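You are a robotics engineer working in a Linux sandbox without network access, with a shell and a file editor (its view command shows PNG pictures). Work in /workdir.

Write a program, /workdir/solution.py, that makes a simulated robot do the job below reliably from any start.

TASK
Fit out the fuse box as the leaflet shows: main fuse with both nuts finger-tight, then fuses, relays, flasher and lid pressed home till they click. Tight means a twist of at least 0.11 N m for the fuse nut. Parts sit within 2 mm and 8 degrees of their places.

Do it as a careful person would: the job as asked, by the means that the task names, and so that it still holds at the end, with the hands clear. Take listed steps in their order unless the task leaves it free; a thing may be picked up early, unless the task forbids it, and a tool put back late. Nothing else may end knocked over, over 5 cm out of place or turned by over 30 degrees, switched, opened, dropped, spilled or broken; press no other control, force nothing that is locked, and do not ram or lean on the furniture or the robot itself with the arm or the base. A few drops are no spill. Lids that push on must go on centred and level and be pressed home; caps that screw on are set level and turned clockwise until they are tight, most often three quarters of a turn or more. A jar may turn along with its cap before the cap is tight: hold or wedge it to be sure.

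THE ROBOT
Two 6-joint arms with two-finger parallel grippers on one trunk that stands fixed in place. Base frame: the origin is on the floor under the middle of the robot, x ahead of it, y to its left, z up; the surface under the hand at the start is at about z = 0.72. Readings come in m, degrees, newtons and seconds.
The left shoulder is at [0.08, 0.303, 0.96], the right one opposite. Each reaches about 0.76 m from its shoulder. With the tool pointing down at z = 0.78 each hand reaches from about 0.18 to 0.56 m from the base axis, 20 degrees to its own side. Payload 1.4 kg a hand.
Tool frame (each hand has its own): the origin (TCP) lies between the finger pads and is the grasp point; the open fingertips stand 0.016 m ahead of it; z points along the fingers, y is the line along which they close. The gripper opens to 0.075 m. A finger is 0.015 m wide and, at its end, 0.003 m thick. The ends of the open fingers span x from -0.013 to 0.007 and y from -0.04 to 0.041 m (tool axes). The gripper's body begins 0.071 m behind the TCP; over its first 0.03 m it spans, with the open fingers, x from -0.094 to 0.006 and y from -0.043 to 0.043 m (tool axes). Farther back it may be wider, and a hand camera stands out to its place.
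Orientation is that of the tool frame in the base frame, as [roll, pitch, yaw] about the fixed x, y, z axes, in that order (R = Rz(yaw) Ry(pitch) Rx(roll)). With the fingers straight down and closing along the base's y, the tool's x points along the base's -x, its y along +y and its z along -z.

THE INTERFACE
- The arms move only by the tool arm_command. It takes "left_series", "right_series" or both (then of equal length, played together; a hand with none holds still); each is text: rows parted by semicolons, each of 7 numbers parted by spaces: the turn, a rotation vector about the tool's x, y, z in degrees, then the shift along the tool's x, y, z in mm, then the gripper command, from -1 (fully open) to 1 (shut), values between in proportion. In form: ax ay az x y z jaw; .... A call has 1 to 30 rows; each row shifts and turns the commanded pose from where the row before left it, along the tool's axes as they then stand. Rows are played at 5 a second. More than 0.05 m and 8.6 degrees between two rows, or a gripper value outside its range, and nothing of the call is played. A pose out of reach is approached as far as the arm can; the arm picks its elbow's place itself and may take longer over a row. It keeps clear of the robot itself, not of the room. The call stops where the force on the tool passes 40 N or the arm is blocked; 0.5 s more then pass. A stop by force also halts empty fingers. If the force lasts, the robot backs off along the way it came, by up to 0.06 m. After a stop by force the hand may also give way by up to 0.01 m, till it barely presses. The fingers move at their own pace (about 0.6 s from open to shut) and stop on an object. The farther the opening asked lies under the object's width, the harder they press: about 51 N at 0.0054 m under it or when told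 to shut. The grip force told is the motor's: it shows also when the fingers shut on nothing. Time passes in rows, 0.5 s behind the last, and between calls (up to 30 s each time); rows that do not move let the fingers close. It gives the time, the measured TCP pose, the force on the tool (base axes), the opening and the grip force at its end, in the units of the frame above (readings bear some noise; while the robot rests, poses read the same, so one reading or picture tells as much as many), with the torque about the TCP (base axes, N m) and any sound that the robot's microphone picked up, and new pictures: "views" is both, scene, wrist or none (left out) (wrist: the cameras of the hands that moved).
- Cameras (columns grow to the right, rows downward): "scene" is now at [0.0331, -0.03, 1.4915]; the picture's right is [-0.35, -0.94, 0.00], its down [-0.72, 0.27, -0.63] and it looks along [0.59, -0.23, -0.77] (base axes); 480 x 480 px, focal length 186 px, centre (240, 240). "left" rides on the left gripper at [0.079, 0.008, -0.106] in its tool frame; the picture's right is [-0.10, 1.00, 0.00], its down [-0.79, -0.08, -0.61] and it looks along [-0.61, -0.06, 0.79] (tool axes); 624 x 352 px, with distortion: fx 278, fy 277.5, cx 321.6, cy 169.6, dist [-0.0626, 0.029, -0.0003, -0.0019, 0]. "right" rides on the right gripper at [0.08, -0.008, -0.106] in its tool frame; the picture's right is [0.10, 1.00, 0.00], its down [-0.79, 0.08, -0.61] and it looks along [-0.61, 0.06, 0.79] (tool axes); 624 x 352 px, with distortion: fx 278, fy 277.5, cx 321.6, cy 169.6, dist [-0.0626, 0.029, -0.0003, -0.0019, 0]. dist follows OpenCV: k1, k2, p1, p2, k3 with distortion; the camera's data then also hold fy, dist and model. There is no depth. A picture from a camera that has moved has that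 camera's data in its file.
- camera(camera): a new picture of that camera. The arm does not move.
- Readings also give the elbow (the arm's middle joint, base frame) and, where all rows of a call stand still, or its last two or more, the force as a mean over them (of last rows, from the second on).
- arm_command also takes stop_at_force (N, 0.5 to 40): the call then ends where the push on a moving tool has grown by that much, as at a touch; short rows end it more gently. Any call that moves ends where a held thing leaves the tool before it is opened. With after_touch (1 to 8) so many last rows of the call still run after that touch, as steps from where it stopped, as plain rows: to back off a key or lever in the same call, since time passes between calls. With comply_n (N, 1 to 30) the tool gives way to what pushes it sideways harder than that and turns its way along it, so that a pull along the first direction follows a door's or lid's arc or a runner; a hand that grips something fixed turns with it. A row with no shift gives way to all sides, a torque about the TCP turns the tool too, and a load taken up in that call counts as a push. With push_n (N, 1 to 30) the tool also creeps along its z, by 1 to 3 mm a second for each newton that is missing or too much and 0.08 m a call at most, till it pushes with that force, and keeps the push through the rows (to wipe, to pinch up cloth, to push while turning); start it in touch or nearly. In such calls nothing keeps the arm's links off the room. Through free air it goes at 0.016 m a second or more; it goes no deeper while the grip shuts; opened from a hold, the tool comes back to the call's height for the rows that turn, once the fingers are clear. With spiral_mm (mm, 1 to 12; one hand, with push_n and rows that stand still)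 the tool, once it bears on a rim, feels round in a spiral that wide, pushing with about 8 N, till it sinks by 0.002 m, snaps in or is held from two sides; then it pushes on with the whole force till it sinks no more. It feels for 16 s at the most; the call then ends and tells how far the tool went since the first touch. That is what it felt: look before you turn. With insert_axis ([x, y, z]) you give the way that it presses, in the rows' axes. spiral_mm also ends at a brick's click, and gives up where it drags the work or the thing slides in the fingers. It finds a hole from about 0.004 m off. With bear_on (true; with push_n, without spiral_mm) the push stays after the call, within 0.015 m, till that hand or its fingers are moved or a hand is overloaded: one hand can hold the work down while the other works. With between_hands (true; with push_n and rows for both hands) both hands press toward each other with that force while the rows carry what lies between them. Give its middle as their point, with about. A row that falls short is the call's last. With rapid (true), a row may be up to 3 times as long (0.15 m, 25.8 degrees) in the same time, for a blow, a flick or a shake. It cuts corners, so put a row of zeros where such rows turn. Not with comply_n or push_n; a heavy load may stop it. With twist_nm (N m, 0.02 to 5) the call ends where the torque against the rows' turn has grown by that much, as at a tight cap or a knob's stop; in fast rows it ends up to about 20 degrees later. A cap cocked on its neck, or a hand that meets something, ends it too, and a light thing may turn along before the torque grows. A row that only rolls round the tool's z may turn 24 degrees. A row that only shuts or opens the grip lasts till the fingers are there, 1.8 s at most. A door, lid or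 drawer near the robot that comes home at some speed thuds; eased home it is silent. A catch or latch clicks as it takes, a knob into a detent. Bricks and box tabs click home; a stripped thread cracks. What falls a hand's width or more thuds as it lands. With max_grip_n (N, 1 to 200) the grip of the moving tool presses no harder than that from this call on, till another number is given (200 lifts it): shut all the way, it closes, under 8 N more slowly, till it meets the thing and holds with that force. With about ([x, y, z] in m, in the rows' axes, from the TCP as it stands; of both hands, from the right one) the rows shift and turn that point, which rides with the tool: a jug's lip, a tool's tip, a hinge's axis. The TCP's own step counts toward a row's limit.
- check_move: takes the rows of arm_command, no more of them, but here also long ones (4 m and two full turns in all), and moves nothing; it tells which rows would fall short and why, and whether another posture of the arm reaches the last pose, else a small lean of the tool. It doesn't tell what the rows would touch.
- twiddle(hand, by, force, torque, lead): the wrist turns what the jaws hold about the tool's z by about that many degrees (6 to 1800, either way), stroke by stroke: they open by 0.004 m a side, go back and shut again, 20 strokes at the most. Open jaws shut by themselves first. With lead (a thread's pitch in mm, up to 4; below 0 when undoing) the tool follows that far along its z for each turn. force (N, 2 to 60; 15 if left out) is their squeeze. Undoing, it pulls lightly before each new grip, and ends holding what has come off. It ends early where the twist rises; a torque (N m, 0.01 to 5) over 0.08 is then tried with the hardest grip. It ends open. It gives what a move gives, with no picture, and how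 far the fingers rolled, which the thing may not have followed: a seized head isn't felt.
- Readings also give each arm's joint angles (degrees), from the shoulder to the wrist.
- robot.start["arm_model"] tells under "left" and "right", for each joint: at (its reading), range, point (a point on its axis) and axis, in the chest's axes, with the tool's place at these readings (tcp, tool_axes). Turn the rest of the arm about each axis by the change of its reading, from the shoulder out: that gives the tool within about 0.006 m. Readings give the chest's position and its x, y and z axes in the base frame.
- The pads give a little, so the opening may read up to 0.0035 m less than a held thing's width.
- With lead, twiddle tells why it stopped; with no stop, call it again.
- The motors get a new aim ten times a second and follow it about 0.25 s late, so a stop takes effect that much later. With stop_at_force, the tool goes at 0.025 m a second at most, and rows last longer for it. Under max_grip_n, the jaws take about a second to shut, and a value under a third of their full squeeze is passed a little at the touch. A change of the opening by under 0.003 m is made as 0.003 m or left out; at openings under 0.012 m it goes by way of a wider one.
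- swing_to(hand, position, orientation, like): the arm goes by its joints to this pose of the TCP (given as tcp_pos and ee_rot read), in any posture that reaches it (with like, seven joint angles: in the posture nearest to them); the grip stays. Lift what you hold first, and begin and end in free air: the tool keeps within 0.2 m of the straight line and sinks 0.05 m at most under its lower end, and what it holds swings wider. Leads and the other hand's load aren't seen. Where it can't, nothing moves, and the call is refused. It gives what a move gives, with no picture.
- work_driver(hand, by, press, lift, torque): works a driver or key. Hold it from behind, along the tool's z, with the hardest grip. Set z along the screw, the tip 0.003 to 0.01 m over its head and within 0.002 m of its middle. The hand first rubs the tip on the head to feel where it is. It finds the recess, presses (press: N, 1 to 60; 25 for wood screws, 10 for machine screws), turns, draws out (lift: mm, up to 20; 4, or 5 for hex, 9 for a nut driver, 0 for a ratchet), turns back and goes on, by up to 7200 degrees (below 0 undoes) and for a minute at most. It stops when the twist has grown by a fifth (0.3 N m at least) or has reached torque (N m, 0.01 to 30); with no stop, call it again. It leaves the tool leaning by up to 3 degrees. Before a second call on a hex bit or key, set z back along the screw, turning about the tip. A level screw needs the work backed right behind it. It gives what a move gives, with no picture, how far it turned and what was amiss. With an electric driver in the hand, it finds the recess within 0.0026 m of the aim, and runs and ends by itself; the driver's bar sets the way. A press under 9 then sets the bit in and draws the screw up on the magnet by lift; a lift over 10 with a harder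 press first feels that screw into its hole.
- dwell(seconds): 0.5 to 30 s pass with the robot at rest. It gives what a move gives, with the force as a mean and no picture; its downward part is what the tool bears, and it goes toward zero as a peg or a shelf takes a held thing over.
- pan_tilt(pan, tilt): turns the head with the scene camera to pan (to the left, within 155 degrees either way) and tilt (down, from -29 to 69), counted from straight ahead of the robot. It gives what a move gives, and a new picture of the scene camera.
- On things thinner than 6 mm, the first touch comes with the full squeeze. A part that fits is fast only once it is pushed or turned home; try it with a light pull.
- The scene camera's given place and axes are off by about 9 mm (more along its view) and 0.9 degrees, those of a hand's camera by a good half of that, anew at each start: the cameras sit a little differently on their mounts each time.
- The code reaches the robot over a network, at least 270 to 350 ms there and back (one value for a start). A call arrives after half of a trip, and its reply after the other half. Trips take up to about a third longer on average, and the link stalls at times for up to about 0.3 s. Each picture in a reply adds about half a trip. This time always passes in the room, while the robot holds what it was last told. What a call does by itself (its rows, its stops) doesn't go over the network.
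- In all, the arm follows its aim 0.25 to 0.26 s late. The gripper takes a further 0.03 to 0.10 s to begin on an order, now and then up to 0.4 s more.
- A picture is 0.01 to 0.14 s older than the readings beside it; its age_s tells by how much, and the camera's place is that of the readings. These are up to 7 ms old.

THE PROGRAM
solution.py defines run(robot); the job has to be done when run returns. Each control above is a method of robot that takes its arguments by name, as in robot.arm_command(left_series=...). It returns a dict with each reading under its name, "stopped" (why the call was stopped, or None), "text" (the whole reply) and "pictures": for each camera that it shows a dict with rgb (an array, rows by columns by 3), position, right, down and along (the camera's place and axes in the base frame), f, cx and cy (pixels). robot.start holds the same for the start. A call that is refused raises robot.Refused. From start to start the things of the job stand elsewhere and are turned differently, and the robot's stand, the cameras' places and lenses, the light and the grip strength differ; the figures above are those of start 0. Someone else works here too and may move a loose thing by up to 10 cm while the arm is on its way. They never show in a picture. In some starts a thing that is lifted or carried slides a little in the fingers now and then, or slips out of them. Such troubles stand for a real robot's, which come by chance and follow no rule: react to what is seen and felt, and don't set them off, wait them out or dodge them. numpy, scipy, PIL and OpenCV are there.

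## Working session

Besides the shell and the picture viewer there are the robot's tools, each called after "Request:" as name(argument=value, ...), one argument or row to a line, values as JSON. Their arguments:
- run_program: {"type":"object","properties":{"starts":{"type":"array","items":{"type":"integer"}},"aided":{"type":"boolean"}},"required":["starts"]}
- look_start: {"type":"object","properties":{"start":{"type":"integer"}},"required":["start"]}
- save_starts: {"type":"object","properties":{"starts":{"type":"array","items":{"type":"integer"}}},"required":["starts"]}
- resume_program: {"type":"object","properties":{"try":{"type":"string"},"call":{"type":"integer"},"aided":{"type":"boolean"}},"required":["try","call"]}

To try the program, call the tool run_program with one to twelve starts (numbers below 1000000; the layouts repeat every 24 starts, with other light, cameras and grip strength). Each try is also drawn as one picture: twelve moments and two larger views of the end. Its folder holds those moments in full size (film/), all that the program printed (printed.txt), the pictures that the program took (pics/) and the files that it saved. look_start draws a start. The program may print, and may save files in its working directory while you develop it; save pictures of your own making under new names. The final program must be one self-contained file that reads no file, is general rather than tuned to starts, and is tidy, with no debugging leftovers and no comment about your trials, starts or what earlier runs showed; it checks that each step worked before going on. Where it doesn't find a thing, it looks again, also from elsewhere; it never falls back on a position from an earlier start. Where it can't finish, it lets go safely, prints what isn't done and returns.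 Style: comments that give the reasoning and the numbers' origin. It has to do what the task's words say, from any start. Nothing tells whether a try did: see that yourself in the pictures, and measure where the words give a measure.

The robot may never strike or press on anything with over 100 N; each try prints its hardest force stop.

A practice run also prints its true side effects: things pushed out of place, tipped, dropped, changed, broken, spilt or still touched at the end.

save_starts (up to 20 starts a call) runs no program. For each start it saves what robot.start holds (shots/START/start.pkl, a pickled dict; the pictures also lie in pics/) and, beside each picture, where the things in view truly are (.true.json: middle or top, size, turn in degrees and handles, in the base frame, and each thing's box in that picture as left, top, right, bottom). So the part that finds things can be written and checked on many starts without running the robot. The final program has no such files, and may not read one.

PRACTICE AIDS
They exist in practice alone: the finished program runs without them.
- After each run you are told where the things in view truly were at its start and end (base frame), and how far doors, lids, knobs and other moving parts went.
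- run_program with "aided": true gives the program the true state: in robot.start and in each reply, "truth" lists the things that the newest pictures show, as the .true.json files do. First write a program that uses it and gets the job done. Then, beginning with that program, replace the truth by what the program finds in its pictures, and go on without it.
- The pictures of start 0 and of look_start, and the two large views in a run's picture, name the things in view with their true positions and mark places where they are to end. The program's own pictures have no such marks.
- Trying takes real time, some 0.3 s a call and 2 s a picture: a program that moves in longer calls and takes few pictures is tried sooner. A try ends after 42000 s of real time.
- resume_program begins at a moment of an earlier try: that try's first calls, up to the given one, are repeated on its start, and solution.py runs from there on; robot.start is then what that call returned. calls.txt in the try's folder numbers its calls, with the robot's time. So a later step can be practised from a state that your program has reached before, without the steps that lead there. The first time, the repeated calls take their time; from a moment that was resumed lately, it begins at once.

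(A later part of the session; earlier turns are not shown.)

Request:
run_program(
  starts=[4,13,22,15],
)

```text
start 4: the program ran to its end; ended at 1645 s after 607 calls; force stops 0; side effects: fb flasher is still touched; picture: runs/031_start4/film.png
truly, at the start (base frame, m): main fuse middle [0.287, 0.334, 0.726], turned -20.0 degrees; ten amp fuse middle [0.289, 0.04, 0.722], turned 79.0 degrees; twenty amp fuse middle [0.66, -0.144, 0.722], turned 133.0 degrees; ten amp fuse middle [0.537, -0.106, 0.722], turned -80.0 degrees; thirty amp fuse middle [0.365, 0.134, 0.722], turned 130.0 degrees; fifteen amp fuse middle [0.318, -0.234, 0.722], turned 129.0 degrees; five amp fuse middle [0.415, -0.37, 0.722], turned 156.0 degrees; twenty amp fuse middle [0.305, -0.176, 0.722], turned 99.0 degrees; horn relay middle [0.579, -0.269, 0.734], turned 42.0 degrees; fan relay middle [0.307, -0.102, 0.734], turned -176.0 degrees; pump relay middle [0.483, -0.43, 0.734], turned -65.0 degrees; flasher unit middle [0.609, 0.039, 0.734], turned 100.0 degrees; cartridge fuse middle [0.57, -0.022, 0.726], turned 63.0 degrees; cartridge fuse middle [0.35, -0.008, 0.726], turned 149.0 degrees; fuse nut middle [0.372, 0.244, 0.725], turned -70.0 degrees; fuse nut middle [0.394, 0.195, 0.725], turned 91.0 degrees
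truly, at the end (base frame, m): twenty amp fuse middle [0.66, -0.144, 0.722], turned 133.0 degrees; ten amp fuse middle [0.537, -0.106, 0.722], turned -80.0 degrees; fifteen amp fuse middle [0.318, -0.234, 0.722], turned 129.0 degrees; five amp fuse middle [0.415, -0.37, 0.722], turned 156.0 degrees; twenty amp fuse middle [0.305, -0.176, 0.722], turned 99.0 degrees; horn relay middle [0.591, -0.363, 0.734], turned 24.0 degrees; fan relay middle [0.307, -0.102, 0.734], turned -176.0 degrees; pump relay middle [0.483, -0.43, 0.734], turned -65.0 degrees; flasher unit middle [0.242, -0.032, 0.763], turned -87.0 degrees; fuse box lid middle [0.597, 0.253, 0.749], turned -87.0 degrees; fuse block middle [0.444, -0.213, 0.728], turned -99.0 degrees
the fingers missed the 30 A cartridge
the 30 A cartridge lies otherwise than it seemed
the fingers missed the 30 A cartridge
the right arm was stopped: None
out of the left arm's reach
the horn relay is not where it was
out of the left arm's reach
the fingers missed the horn relay
the fingers missed the horn relay
the left arm was stopped: None

start 13: the program ran to its end; ended at 2183 s after 974 calls; force stops 1, the hardest at 40 N; side effects: none; picture: runs/031_start13/film.png
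truly, at the start (base frame, m): main fuse middle [0.376, 0.2, 0.726], turned -178.0 degrees; ten amp fuse middle [0.329, -0.136, 0.722], turned 7.0 degrees; fifteen amp fuse middle [0.369, -0.544, 0.722], turned 38.0 degrees; twenty amp fuse middle [0.208, -0.335, 0.722], turned 168.0 degrees; ten amp fuse middle [0.299, -0.267, 0.722], turned -149.0 degrees; thirty amp fuse middle [0.375, -0.253, 0.722], turned -71.0 degrees; fifteen amp fuse middle [0.357, -0.084, 0.722], turned -138.0 degrees; five amp fuse middle [0.6, -0.353, 0.722], turned 171.0 degrees; twenty amp fuse middle [0.26, -0.241, 0.722], turned -6.0 degrees; horn relay middle [0.63, -0.278, 0.734], turned -147.0 degrees; fan relay middle [0.601, -0.054, 0.734], turned -71.0 degrees; pump relay middle [0.263, -0.388, 0.734], turned -62.0 degrees; flasher unit middle [0.616, -0.423, 0.734], turned -151.0 degrees; cartridge fuse middle [0.608, -0.517, 0.726], turned -93.0 degrees; cartridge fuse middle [0.424, -0.581, 0.726], turned 57.0 degrees; fuse nut middle [0.636, -0.219, 0.725], turned 61.0 degrees
truly, at the end (base frame, m): main fuse middle [0.376, 0.2, 0.726], turned -178.0 degrees; ten amp fuse middle [0.329, -0.136, 0.722], turned 7.0 degrees; twenty amp fuse middle [0.208, -0.335, 0.722], turned 168.0 degrees; fifteen amp fuse middle [0.385, -0.076, 0.722], turned 38.0 degrees; twenty amp fuse middle [0.265, -0.223, 0.722], turned 167.0 degrees; horn relay middle [0.63, -0.278, 0.734], turned -147.0 degrees; fan relay middle [0.538, -0.128, 0.755], turned -96.0 degrees; fuse nut middle [0.636, -0.219, 0.725], turned 61.0 degrees; fuse nut middle [0.292, -0.187, 0.725], turned 65.0 degrees; fuse box lid middle [0.493, -0.146, 0.772], turned -96.0 degrees; fuse block middle [0.476, -0.401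, 0.728], turned -96.0 degrees; fuse box leaflet middle [0.794, -0.134, 0.853], turned -96.0 degrees; short lead boot middle [0.492, 0.518, 0.728], turned 174.0 degrees; long lead boot middle [0.534, 0.46, 0.728], turned -6.0 degrees; long lead boot middle [0.577, 0.455, 0.728], turned -6.0 degrees; long lead boot middle [0.621, 0.451, 0.728], turned -6.0 degrees
the 40 A cartridge lies otherwise than it seemed
the lid is not where it was
the lid did not go in
the fingers missed the lid

start 22: the program ran to its end; ended at 862 s after 312 calls; force stops 0; side effects: none; picture: runs/031_start22/film.png
truly, at the start (base frame, m): main fuse middle [0.224, 0.024, 0.726], turned 57.0 degrees; ten amp fuse middle [0.57, -0.251, 0.722], turned -32.0 degrees; fifteen amp fuse middle [0.338, -0.022, 0.722], turned -140.0 degrees; twenty amp fuse middle [0.475, -0.465, 0.722], turned -148.0 degrees; ten amp fuse middle [0.595, -0.095, 0.722], turned 60.0 degrees; thirty amp fuse middle [0.633, -0.113, 0.722], turned 119.0 degrees; fifteen amp fuse middle [0.571, 0.006, 0.722], turned -166.0 degrees; five amp fuse middle [0.342, -0.103, 0.722], turned 107.0 degrees; twenty amp fuse middle [0.433, -0.514, 0.722], turned -10.0 degrees; horn relay middle [0.569, -0.302, 0.734], turned -109.0 degrees; fan relay middle [0.305, -0.159, 0.734], turned 149.0 degrees; pump relay middle [0.281, -0.348, 0.734], turned -21.0 degrees; flasher unit middle [0.203, -0.16, 0.734], turned -82.0 degrees; cartridge fuse middle [0.546, -0.388, 0.726], turned -159.0 degrees; cartridge fuse middle [0.558, -0.155, 0.726], turned -124.0 degrees; fuse nut middle [0.273, -0.033, 0.725], turned -172.0 degrees
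truly, at the end (base frame, m): main fuse middle [0.224, 0.024, 0.726], turned 57.0 degrees; fifteen amp fuse middle [0.338, -0.022, 0.722], turned -140.0 degrees; five amp fuse middle [0.342, -0.103, 0.722], turned 107.0 degrees; horn relay middle [0.569, -0.302, 0.734], turned -109.0 degrees; fan relay middle [0.305, -0.159, 0.734], turned 149.0 degrees; flasher unit middle [0.203, -0.16, 0.734], turned -82.0 degrees; cartridge fuse middle [0.558, -0.155, 0.726], turned -124.0 degrees; fuse nut middle [0.273, -0.033, 0.725], turned -172.0 degrees; fuse nut middle [0.314, 0.028, 0.725], turned 15.0 degrees; fuse box lid middle [0.586, 0.169, 0.749], turned 177.0 degrees; fuse block middle [0.426, -0.319, 0.728], turned -99.0 degrees; short lead boot middle [0.49, 0.598, 0.728], turned 171.0 degrees; long lead boot middle [0.528, 0.537, 0.728], turned -9.0 degrees; long lead boot middle [0.571, 0.53, 0.728], turned -9.0 degrees; long lead boot middle [0.615, 0.523, 0.728], turned -9.0 degrees
the left arm was stopped: None
the right arm was stopped: None
the right arm was stopped: None
the right arm was stopped: None
the right arm was stopped: None
the right arm was stopped: None

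start 15: the program ran to its end; ended at 1169 s after 436 calls; force stops 0; side effects: none; picture: runs/031_start15/film.png
truly, at the start (base frame, m): main fuse middle [0.376, 0.064, 0.726], turned -144.0 degrees; ten amp fuse middle [0.642, -0.288, 0.722], turned 74.0 degrees; fifteen amp fuse middle [0.565, -0.274, 0.722], turned 8.0 degrees; twenty amp fuse middle [0.553, -0.011, 0.722], turned 56.0 degrees; ten amp fuse middle [0.593, -0.115, 0.722], turned -20.0 degrees; thirty amp fuse middle [0.288, -0.266, 0.722], turned -169.0 degrees; fifteen amp fuse middle [0.361, -0.172, 0.722], turned -107.0 degrees; five amp fuse middle [0.573, -0.338, 0.722], turned 91.0 degrees; twenty amp fuse middle [0.362, -0.563, 0.722], turned -40.0 degrees; horn relay middle [0.646, -0.504, 0.734], turned -107.0 degrees; fan relay middle [0.651, -0.206, 0.734], turned 179.0 degrees; pump relay middle [0.324, -0.424, 0.734], turned -12.0 degrees; flasher unit middle [0.503, -0.556, 0.734], turned -77.0 degrees; cartridge fuse middle [0.384, -0.051, 0.726], turned -80.0 degrees; fuse nut middle [0.521, 0.036, 0.725], turned -136.0 degrees; fuse nut middle [0.316, 0.139, 0.725], turned -55.0 degrees
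truly, at the end (base frame, m): main fuse middle [0.376, 0.064, 0.726], turned -144.0 degrees; fifteen amp fuse middle [0.361, -0.172, 0.722], turned -107.0 degrees; horn relay middle [0.646, -0.504, 0.734], turned -107.0 degrees; fan relay middle [0.651, -0.206, 0.734], turned 179.0 degrees; flasher unit middle [0.503, -0.556, 0.734], turned -77.0 degrees; cartridge fuse middle [0.384, -0.051, 0.726], turned -80.0 degrees; fuse nut middle [0.316, 0.139, 0.725], turned -55.0 degrees; fuse box lid middle [0.756, 0.087, 0.749], turned -103.0 degrees; fuse block middle [0.443, -0.382, 0.728], turned -104.0 degrees; short lead boot middle [0.585, 0.527, 0.728], turned 166.0 degrees; long lead boot middle [0.618, 0.463, 0.728], turned -14.0 degrees
the lid is not where it was
the fingers missed the lid
the left arm was stopped: None
the left arm was stopped: None
the fingers missed the lid
the lid was not found
```

```bash
cd /workdir && cat src/s5_room.py src/s7_plan.py
```

```text
# ---------------------------------------------------------------- moving about the bench

PLATE = brick((-100, -520, 820), (150, 520, 905), None)      # the part of the robot that carries the arms


def bounds(body, T):
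    """A body at the pose T as an obstacle: the pose of its middle and its half size."""
    low, high = body.corners.min(0), body.corners.max(0)
    return T @ pose((low + high) / 2), (high - low) / 2


def clearances(T, points, radii, solids):
    """For each of the poses T, the least room between the points that ride on it and the solids."""
    room = np.full(len(T), 0.05, np.float32)
    world = points @ T[:, :3, :3].transpose(0, 2, 1).astype(np.float32) + T[:, None, :3, 3].astype(np.float32)
    low, high = world.min((0, 1)) - 0.1, world.max((0, 1)) + 0.1
    for S, half in solids:
        extent = np.abs(S[:3, :3]) @ half
        if (S[:3, 3] + extent < low).any() or (S[:3, 3] - extent > high).any():
            continue
        outside = np.abs((world - S[:3, 3].astype(np.float32)) @ S[:3, :3].astype(np.float32)) - half.astype(np.float32)
        inside = np.minimum(np.maximum(np.maximum(outside[..., 0], outside[..., 1]), outside[..., 2]), 0)
        np.maximum(outside, 0, out=outside)
        room = np.minimum(room, (np.sqrt(np.einsum("npd,npd->np", outside, outside)) + inside - radii).min(1))
    return room


class Room:
    """What is known of the bench, and the moves that keep clear of it."""

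    def __init__(self, robot):
        self.robot = robot
        self.hands = [Hand(robot, "left"), Hand(robot, "right")]
        self.bench = 0.72           # as the task gives it, until the pictures tell it better
        self.box = self.leaflet = None
        self.parts = parts_list()

    def nearest_first(self, point):
        return sorted(self.hands, key=lambda hand: np.linalg.norm(hand.shoulder - point))

    def other(self, hand):
        return self.hands[hand is self.hands[0]]

    def solids(self, without=()):
        if self.leaflet is None:        # until the bench is known, keep high and in front
            bodies = [(brick((235, -400, -30), (500, 600, 300), None), self.box), (brick((-600, -900, -30), (600, 900, 35), None), self.box)]
        else:                           # another leaflet stands left of ours
            bodies = [(body, self.box) for body in [CASE, FLANGES, BLOCK] + BOLTS + POSTS]
            bodies += [(LEAFLET, self.leaflet), (LEAFLET, self.leaflet @ shift(0.01, 0.42))]
        held = [hand.load for hand in self.hands]
        bodies += [(body, part.T) for part in self.parts if part.T is not None and part not in [*without, *held] for body in part.kind.shape.solids]
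        return [bounds(body, T) for body, T in bodies + [(PLATE, np.eye(4))]]

    def room(self, hand, T, opening=None, without=(), floor=True):
        """Clearance of the gripper, and of what it holds, at each of the poses T."""
        points, radii = gripper_points(round(hand.opening if opening is None else opening, 3))
        if hand.load is not None and hand.load not in without:
            skin = apply(hand.grip, hand.load.kind.shape.edges[0, ::3]).astype(np.float32)
            points, radii = np.vstack([points, skin]), np.r_[radii, np.zeros(len(skin), np.float32)]
        T = np.reshape(T, (-1, 4, 4))
        room = clearances(T, points, radii, self.solids(without))
        if floor:
            room = np.minimum(room, (T[:, 2, :3] @ points.T + T[:, 2, 3:] - radii).min(1) - self.bench)
        return room

    def first_clear(self, hand, T, cost, needed, elbow=BENT, **options):
        """The postures for the poses T that are in reach and clear of things, cheapest first."""
        q = hand.postures(T, elbow)
        fine = np.flatnonzero(~np.isnan(q[:, 0]))
        fine = fine[np.argsort(cost(q)[fine])]
        for first in range(0, len(fine), 16):
            some = fine[first:first + 16]
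            yield from q[some[self.room(hand, T[some], **options) > needed]]

    def route(self, hand, goal, start=None):
        """A joint path to the posture `goal` that keeps 20 mm from everything where it can."""
        start = hand.q if start is None else start
        ends = hand.tool([start, goal])
        needed = min(20 * MM, self.room(hand, ends).min()) - 2 * MM
        best = None
        for rise in (0.0, 0.03, 0.06, 0.1, 0.15):
            stops = [start]
            for T in ends:
                up = max(0.0, ends[:, 2, 3].min() + rise - T[2, 3])
                for inward in (0.0, 0.4, 1.0):       # a stretched arm can rise only by drawing in
                    q = hand.postures(pose(up * (UP - inward * unit((T[:3, 3] - hand.shoulder) * (1, 1, 0)))) @ T, STRETCHED, DEG)
                    if up > 0 and not np.isnan(q[0]):
                        stops.append(q)
                        break
            path = [q for a, b in zip(stops, stops[1:] + [goal]) for q in hand.arc(b, a)]
            halves = [(a + b) / 2 for a, b in zip([start] + path, path)]
            room = self.room(hand, hand.tool(path + halves)).min()
            if best is None or room > best[0]:
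                best = room, path
            if room > needed:
                break
        if best[0] < min(needed, 4 * MM):
            raise Trouble("no clear way for the %s arm" % hand.side)
        return best[1]

    def travel(self, hand, goal, alone=True):
        if alone:
            self.park(self.other(hand))
        hand.follow(self.route(hand, goal))

    def park(self, hand):
        """Out to the side, where the hand is in the way of neither the other one nor the head."""
        side = np.sign(hand.shoulder[1])
        goal = hand.solve(pose((0.26, side * 0.42, self.bench + 0.23), attitudes(side * 30 * DEG)))
        if np.abs(goal - hand.q).max() > 4 * DEG:
            hand.follow(hand.arc(goal) if self.box is None else self.route(hand, goal))

    def view_poses(self, hand, target, distance, lean, roll, side=0.0, off=20 * DEG):
        """Tool poses that show `target` from `distance`, `off` away from the fingers' direction."""
        R = attitudes(heading(target - hand.shoulder), lean, roll, side)
        sight = R @ [-np.sin(off), 0, np.cos(off)]
        return poses(target - sight * distance[:, None] - R @ hand.eye[:3, 3], R), sight

    def view_posture(self, hand, target, near, needed=25 * MM, way=-UP):
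        """A posture that shows `target` from about the distance `near`, looking along `way`; or None."""
        distance, lean, roll, side = combinations(near * np.array([1, 1.15, 1.3, 1.5, 1.8]), np.arange(-30, 56, 5) * DEG,
                                                  np.arange(-90, 91, 30) * DEG, np.array([-15, 0, 15]) * DEG)
        T, sight = self.view_poses(hand, target, distance, lean, roll, side)
        cost = np.log(distance / np.clip(sight @ way, 0.05, 1) ** 2) + 0.05 * np.abs(roll) + 0.2 * np.abs(side)
        return next(self.first_clear(hand, T, lambda q: cost + 0.1 * np.abs(q[:, 5] - hand.q[5]), needed), None)

    def look(self, hand):
        hand.play([hand.command], views="wrist")       # the arm creeps on for a moment after a move
        return hand.view(hand.reply["pictures"][hand.side])

    def picture(self, hand, posture):
        """A view from a posture.  If the arm stops short, the view is as good for being known."""
        try:
            self.travel(hand, posture)
        except Trouble as trouble:
            log('picture:', trouble, hand.reply['text'][-300:])  #DBG
        return self.look(hand)

    def pictures(self, targets, near):
        """Views of points, each given with the way to look along it.  One hand does its share first."""
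        views = []
        for hand in sorted(self.hands, key=lambda hand: abs(hand.tool()[1, 3])):
            own = [(point, way) for point, way in targets if self.nearest_first(point)[0] is hand]
            while own:
                point, way = own.pop(int(np.argmin([np.linalg.norm(point - hand.tool()[:3, 3]) for point, _ in own])))
                posture = self.view_posture(hand, point, near, way=way)
                if posture is not None:
                    views.append(self.picture(hand, posture))
        return views

    # -- finding the box, and calibrating the arms on it

    def scene(self, pan=0.0, tilt=55.0):
        view = View(self.robot.pan_tilt(pan=pan, tilt=tilt)["pictures"]["scene"])
        keep_view(view)  #DBG
        return view

    def sight(self, hand, view):
        """Measures the box's marks in a picture, for the calibration."""
        seen = sight_box(view, self.box, loose=True) if len(hand.sightings) > 3 else None
        if seen is None:
            seen = sight_box(view, search_marks(view, self.box), loose=True)
        if seen is not None:
            view.rgb = view.free = None
            hand.sightings.append(view)
        return seen

    def find_box(self):
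        for pan in (0.0, -20.0, 20.0):
            for box in box_candidates(self.scene(pan), self.bench):
                self.box = box
                hand = self.nearest_first(box[:3, 3])[0]
                posture = self.view_posture(hand, box[:3, 3], 0.28, 48 * MM)
                seen = None if posture is None else self.sight(hand, self.picture(hand, posture))
                if seen is not None:
                    self.box = calibrate([hand], box, self.bench)
                    return
                self.park(hand)
        raise Trouble("the fuse box was not found")

    def study_box(self, hand, count=12):
        """Looks at the box from postures that differ as much as the arm allows."""
        target = self.box[:3, 3]
        distance, lean, roll, side = combinations([0.21, 0.26, 0.31], np.arange(-30, 46, 7.5) * DEG,
                                                  np.arange(-100, 101, 25) * DEG, np.arange(-30, 31, 15) * DEG)
        T, sight = self.view_poses(hand, target, distance, lean, roll, side)
        steep = sight[:, 2] < -0.6
        if not hand.sightings:
            self.sight(hand, self.picture(hand, self.view_posture(hand, target, 0.28, 48 * MM)))
            self.box = calibrate([hand], self.box, self.bench)
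        options = np.array(list(self.first_clear(hand, T[steep], lambda q: q[:, 0], 45 * MM)))
        weights = np.array([1, 1, 1, 1, 1, 0.5])
        chosen = [hand.q]
        while len(chosen) < count:
            chosen.append(options[np.linalg.norm((options[:, None] - chosen) * weights, axis=2).min(1).argmax()])
        chosen = chosen[1:]
        while chosen:
            posture = chosen.pop(int(np.argmin([np.linalg.norm(q - hand.q) for q in chosen])))
            if self.sight(hand, self.picture(hand, posture)) is not None and len(hand.sightings) in (2, 4, 7):
                calibrate([hand], self.box, self.bench)
        self.box = calibrate(self.hands, self.box, self.bench)


# ---------------------------------------------------------------- planning
# Most parts lie on their side, and no one grip both lifts them and fits them.  So one hand picks the
# part with its head sticking out, and the other takes it by the head.  A part that lies badly for
# this is first moved to a better place.

RELEASE = 5 * MM        # the fingers open by this much to let go of a fitted part
THREAD = 7.5 * MM       # a nut that rests on its stud is this far above its seat: six turns of an M8 thread
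PITCH = 1.25 * MM
NUT_OPENING = 19 * MM   # 2 mm a side beyond its corners
NUT_LIFT = 10 * MM      # the fingers turn back this much higher


def backed(T, distance):
    """Tool poses drawn back, half upward and half along the fingers."""
    way = UP - T[..., :3, 2]
    return poses(T[..., :3, 3] + distance * way / np.linalg.norm(way, axis=-1, keepdims=True), T[..., :3, :3])


def strain(hand, q):
    """A cost for postures near the joints' limits or with a straight elbow; NaN when out of reach."""
    margin = np.minimum(q - hand.limits[:, 0], hand.limits[:, 1] - q).min(-1)
    return np.clip(1 - margin / (20 * DEG), 0, None) + 2 * np.clip(1 - (q[..., 2] - STRETCHED) / (35 * DEG), 0, None)


def gripper_gap(A, a, B, b):
    """The room between two grippers at the poses A and B with the openings a and b, fingertips aside."""
    (ours, our_radii), (theirs, their_radii) = gripper_points(round(a, 3)), gripper_points(round(b, 3))
    ours, our_radii = apply(inv(B) @ A, ours[our_radii > 0]), our_radii[our_radii > 0]
    return min((cKDTree(theirs[their_radii == r]).query(ours, distance_upper_bound=0.15)[0] - our_radii).min() - r
               for r in np.unique(their_radii)[1:])


@functools.lru_cache(maxsize=1)
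def meeting_places():
    """Random poses low over the bench between the arms, among which a handover is sought."""
    places = np.random.default_rng(0).uniform([0.26, -0.12, 0.79], [0.40, 0.12, 0.89], (20000, 3))
    return poses(places, Rotation.random(len(places), random_state=0).as_matrix())


class Planner(Finder):
    def seating(self, hand, part, G, width):
        """The best of the part's equal seats for a hand that holds it by G: cost, pose in the box frame."""
        seats = part.seat @ part.kind.turns
        lift = shift(z=THREAD * (part.kind.name == "nut"))      # a nut is gripped anew as it goes down
        T = self.box @ seats @ G
        cost = strain(hand, hand.postures(T, STRETCHED + 6 * DEG)) + strain(hand, hand.postures(shift(z=part.kind.entry + 0.012) @ T, STRETCHED))
        cost += 0.3 * (1 + T[:, :3, 0] @ self.box[:3, 0])        # from the front the camera sees most marks
        for k in np.argsort(cost)[:(cost < 9).sum()]:
            if self.room(hand, lift @ T[k], width + RELEASE, [part])[0] > 0.5 * MM:
                return cost[k], seats[k]
        return np.inf, None

    def fitting_grips(self, part):
        """The hands and grips that can fit the part, best first."""
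        options = [(self.seating(hand, part, grip.G, grip.width)[0] + abs(grip.lean) / (25 * DEG) + (grip.width > 20 * MM) * 0.5, hand, grip)
                   for hand in self.hands for grip in part.kind.top_grips]
        options.sort(key=lambda option: option[0])
        return [option for option in options if option[0] < min(options[0][0] + 2.0, np.inf)]

    def ways(self, part, up, fitting):
        """The hands and grips that can start the part to its seat when it lies with `up` upward."""
        if up[2] > 0.5:
            return fitting
        ways = []
        for grip in part.kind.side_grips(up) if up[2] > -0.5 and not part.kind.flat else ():
            for hand in self.hands:
                costs = (cost for cost, taker, top in fitting
                         if taker is not hand and gripper_gap(grip.G, grip.width + 0.012, top.G, top.width + 0.01) > 8 * MM)
                ways += [(cost + abs(grip.lean) / (40 * DEG), hand, grip) for cost in itertools.islice(costs, 1)]
        return ways

    def grasp_cost(self, hand, part, T, grip, elbow=BENT):
        """Cost of closing the fingers at the pose T, and the opening to come with."""
        cost = strain(hand, hand.postures(T, elbow)) + 0 * strain(hand, hand.postures(backed(T, 0.035), STRETCHED))
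        if cost < 9:
            way = np.array([backed(T, d) for d in (1.5 * MM, 8 * MM, 20 * MM, 35 * MM)])
            for k, spare in enumerate((16 * MM, 10 * MM, 6 * MM)):
                opening = min(grip.width + spare, FULL_OPENING)
                room = self.room(hand, way, opening, [part] if part.kind.name != "lid" else [], floor=False).min()
                if room > 0.5 * MM and self.room(hand, way[0], opening, [part])[0] > 0:
                    return cost + 0.5 * k + np.clip(1.5 - room / (2 * MM), 0, None), opening
        return np.inf, None

    def direct(self, part, fitting):
        """A hand, grip and opening with which the part can go from where it lies to its seat."""
        options = [(cost + extra, hand, grip, opening) for cost, hand, grip in self.ways(part, part.kind.up(part.T), fitting)
                   for extra, opening in [self.grasp_cost(hand, part, part.T @ grip.G, grip)] if extra < 2.5]
        return min(options, key=lambda option: option[0])[1:] if options else None

    def fetches(self, part):
        """Hands, grips, twists and openings that can lift the part, best first.  Where no grip is in
        reach, the fingers come twisted against the part and turn it as they close."""
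        up, options = part.kind.up(part.T), []
        for twists in ([0], [-12, 12], [-25, 25], [-38, 38]):
            for hand, grip, twist in itertools.product(self.hands, part.kind.any_grips(up), np.array(twists) * DEG):
                T = part.T @ pose(R=rot(up * twist)) @ grip.G
                extra, opening = self.grasp_cost(hand, part, T, grip, STRETCHED)
                if extra < 9:
                    cost = extra + abs(grip.lean) / (30 * DEG) + 3 * (1 - grip.depth / part.kind.deepest(up)) + 0.7 * abs(grip.G[2, 1])
                    options.append((cost + abs(twist) / (15 * DEG), hand, grip, twist, opening))
            if options:
                return sorted(options, key=lambda option: option[0])
        return []

    def free_places(self, part):
        """Places on the bench with room for the part and the fingers, and a cost for each."""
        places = grid(np.arange(0.22, 0.56, 0.02), np.arange(-0.34, 0.35, 0.02), self.bench).reshape(-1, 3)
        radius = np.linalg.norm(part.kind.shape.corners[:, :2], axis=1).max() if part.kind.flat else part.kind.shape.high[2] * 2
        solids = self.solids([part])
        room = np.min([np.linalg.norm(np.clip(np.abs(apply(inv(S), places + (0, 0, 0.004))) - half, 0, None), axis=1) for S, half in solids], 0) - radius
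        cost = np.clip(1 - room / 0.04, 0, None) * 2 + np.linalg.norm(places[:, :2] - (0.3, 0), axis=1) * 3
        keep = np.flatnonzero(room > (-0.03 if part.kind.name == "lid" else 0.008))
        keep = keep[np.argsort(cost[keep])[:70]]
        return places[keep], cost[keep]

    def staging(self, part, hand, G, fitting):
        """Where a hand that holds the part by G best lays it down: cost and pose.

        Best is a pose from which it can go to its seat.  A part that lies on a wrong face is laid
        on a better one if the grip allows.
        """
        kind, (places, crowded) = part.kind, self.free_places(part)
        k, yaw = combinations(np.arange(len(places)), np.arange(0, 360, 15) * DEG)
        now, options = kind.up(part.T), []
        for up in [now] + [np.cross(G[:3, 1], now).round(6) * sign for sign in (1, -1)]:
            if G[:3, 2] @ up > -0.6 or kind.up(pose(R=np.array([up] * 3))) @ up < 0.99:
                continue
            P = kind.resting(up, places[k, 0], places[k, 1], yaw, self.bench)
            cost = crowded[k] + strain(hand, hand.postures(P @ G, STRETCHED + 8 * DEG)) + 2.0 * (up @ now < 0.9)
            P, cost = P[cost < 9], cost[cost < 9]
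            stuck = 8.0 - 3 * (up[2] if kind.flat else -abs(up[2])) + 8 * np.linalg.norm(P[:, :2, 3] - (0.3, 0), axis=1)
            options += [(c, T, None) for c, T in zip(cost + stuck, P)]
            for way in self.ways(part, up, fitting)[:12]:
                total = cost + way[0] - fitting[0][0] + 2 * strain(way[1], way[1].postures(P @ way[2].G))
                options += [(total[i], P[i], way) for i in np.argsort(total)[:40] if total[i] < 20]
        options.sort(key=lambda option: option[0])
        for cost, P, way in options[:150]:
            if self.can_lay(part, hand, P, G) and (way is None or self.grasp_cost(way[1], part, P @ way[2].G, way[2])[0] < 1.5):
                return cost, P
        return np.inf, None

    def can_lay(self, part, hand, P, G):
        skin = part.kind.shape.edges[0].astype(np.float32)
        opening = np.ptp(part.kind.body.corners @ G[:3, 1]) + 0.012
        return (clearances(P[None], skin, np.zeros(len(skin), np.float32), self.solids([part]))[0] > 8 * MM
                and self.room(hand, shift(z=1.5 * MM) @ P @ G, opening, [part])[0] > 0
                and self.room(hand, P @ G, opening, [part], floor=False)[0] > 5 * MM
                and not np.isnan(hand.postures(shift(z=0.03) @ P @ G, STRETCHED)[0]))

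    def meeting(self, giver, taker, fitting):
        """A pose in the air for the part that `giver` holds, and the grip by which `taker` takes it."""
        A, best = inv(giver.grip), (np.inf, None, None)
        places = meeting_places()
        cost = strain(giver, giver.postures(places @ A)) + 3 * (places[:, 2, 3] - 0.79)
        places, cost = places[cost < 9], cost[cost < 9]
        for extra, hand, grip in fitting:
            if hand is taker and extra < best[0] and gripper_gap(A, giver.opening + 0.012, grip.G, grip.width + 0.01) > 6 * MM:
                away = grip.G @ shift(z=-0.05)
                total = extra + cost + strain(taker, taker.postures(places @ grip.G)) + 0.5 * strain(taker, taker.postures(places @ away, STRETCHED))
                for k in np.argsort(total)[:30]:
                    if total[k] < best[0] and min(self.room(giver, places[k] @ np.array([A, A @ shift(z=-0.05)])).min(),
                                                  self.room(taker, places[k] @ np.array([grip.G, away]), 0.04).min()) > 0.02:
                        best = total[k], places[k], grip
        return best[1:]

    def stroke(self, hand, part, height):
        """The longest clockwise stroke of a nut at `height` above its seat: tool poses 5 degrees apart.

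        The main fuse's body stands 12 mm from the stud, so that a finger can pass it only above its top.
        The open fingers need room only where they come down and where they let go.
        """
        turns = poses((0, 0, height), Rotation.from_rotvec(np.outer(np.arange(0, -540, -5) * DEG, Z)).as_matrix())
        best = 0, None
        for lean, depth in itertools.product((0, 10, -10, 20, -20, 30, 40), (5.5 * MM, 4 * MM)):
            T = self.box @ part.seat @ turns @ Grip(part.kind, Z, Y, lean * DEG, depth).G
            fine = ~np.isnan(hand.postures(T, STRETCHED + 6 * DEG)[:, 0] + hand.postures(shift(z=NUT_LIFT) @ T, STRETCHED)[:, 0])
            ends = fine.copy()
            if fine.any():
                ends[fine], fine[fine] = [self.room(hand, T[fine], opening, [part]) > 0.3 * MM for opening in (NUT_OPENING, 13 * MM)]
            for a, b in np.flatnonzero(np.diff(np.r_[0, fine, 0])).reshape(-1, 2):
                free = a + np.flatnonzero(ends[a:b])
                if len(free):
                    span = min(free[-1] - free[0], 50)
                    value = ((span + 3) // 12 * 12 + 0.2 * span) * (1 - abs(lean) / 150) * (depth / (5.5 * MM)) ** 0.7
                    if value > best[0]:        # each grip turns the nut to the nearest flat: only whole sixths of a turn count
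                        length = min(span, (span + 3) // 12 * 12) or span
                        first = free[np.abs(free - (free[0] + free[-1] - length) / 2).argmin()]
                        best = value, T[first:free[np.abs(free - first - length).argmin()] + 1]
        return best[1]
```

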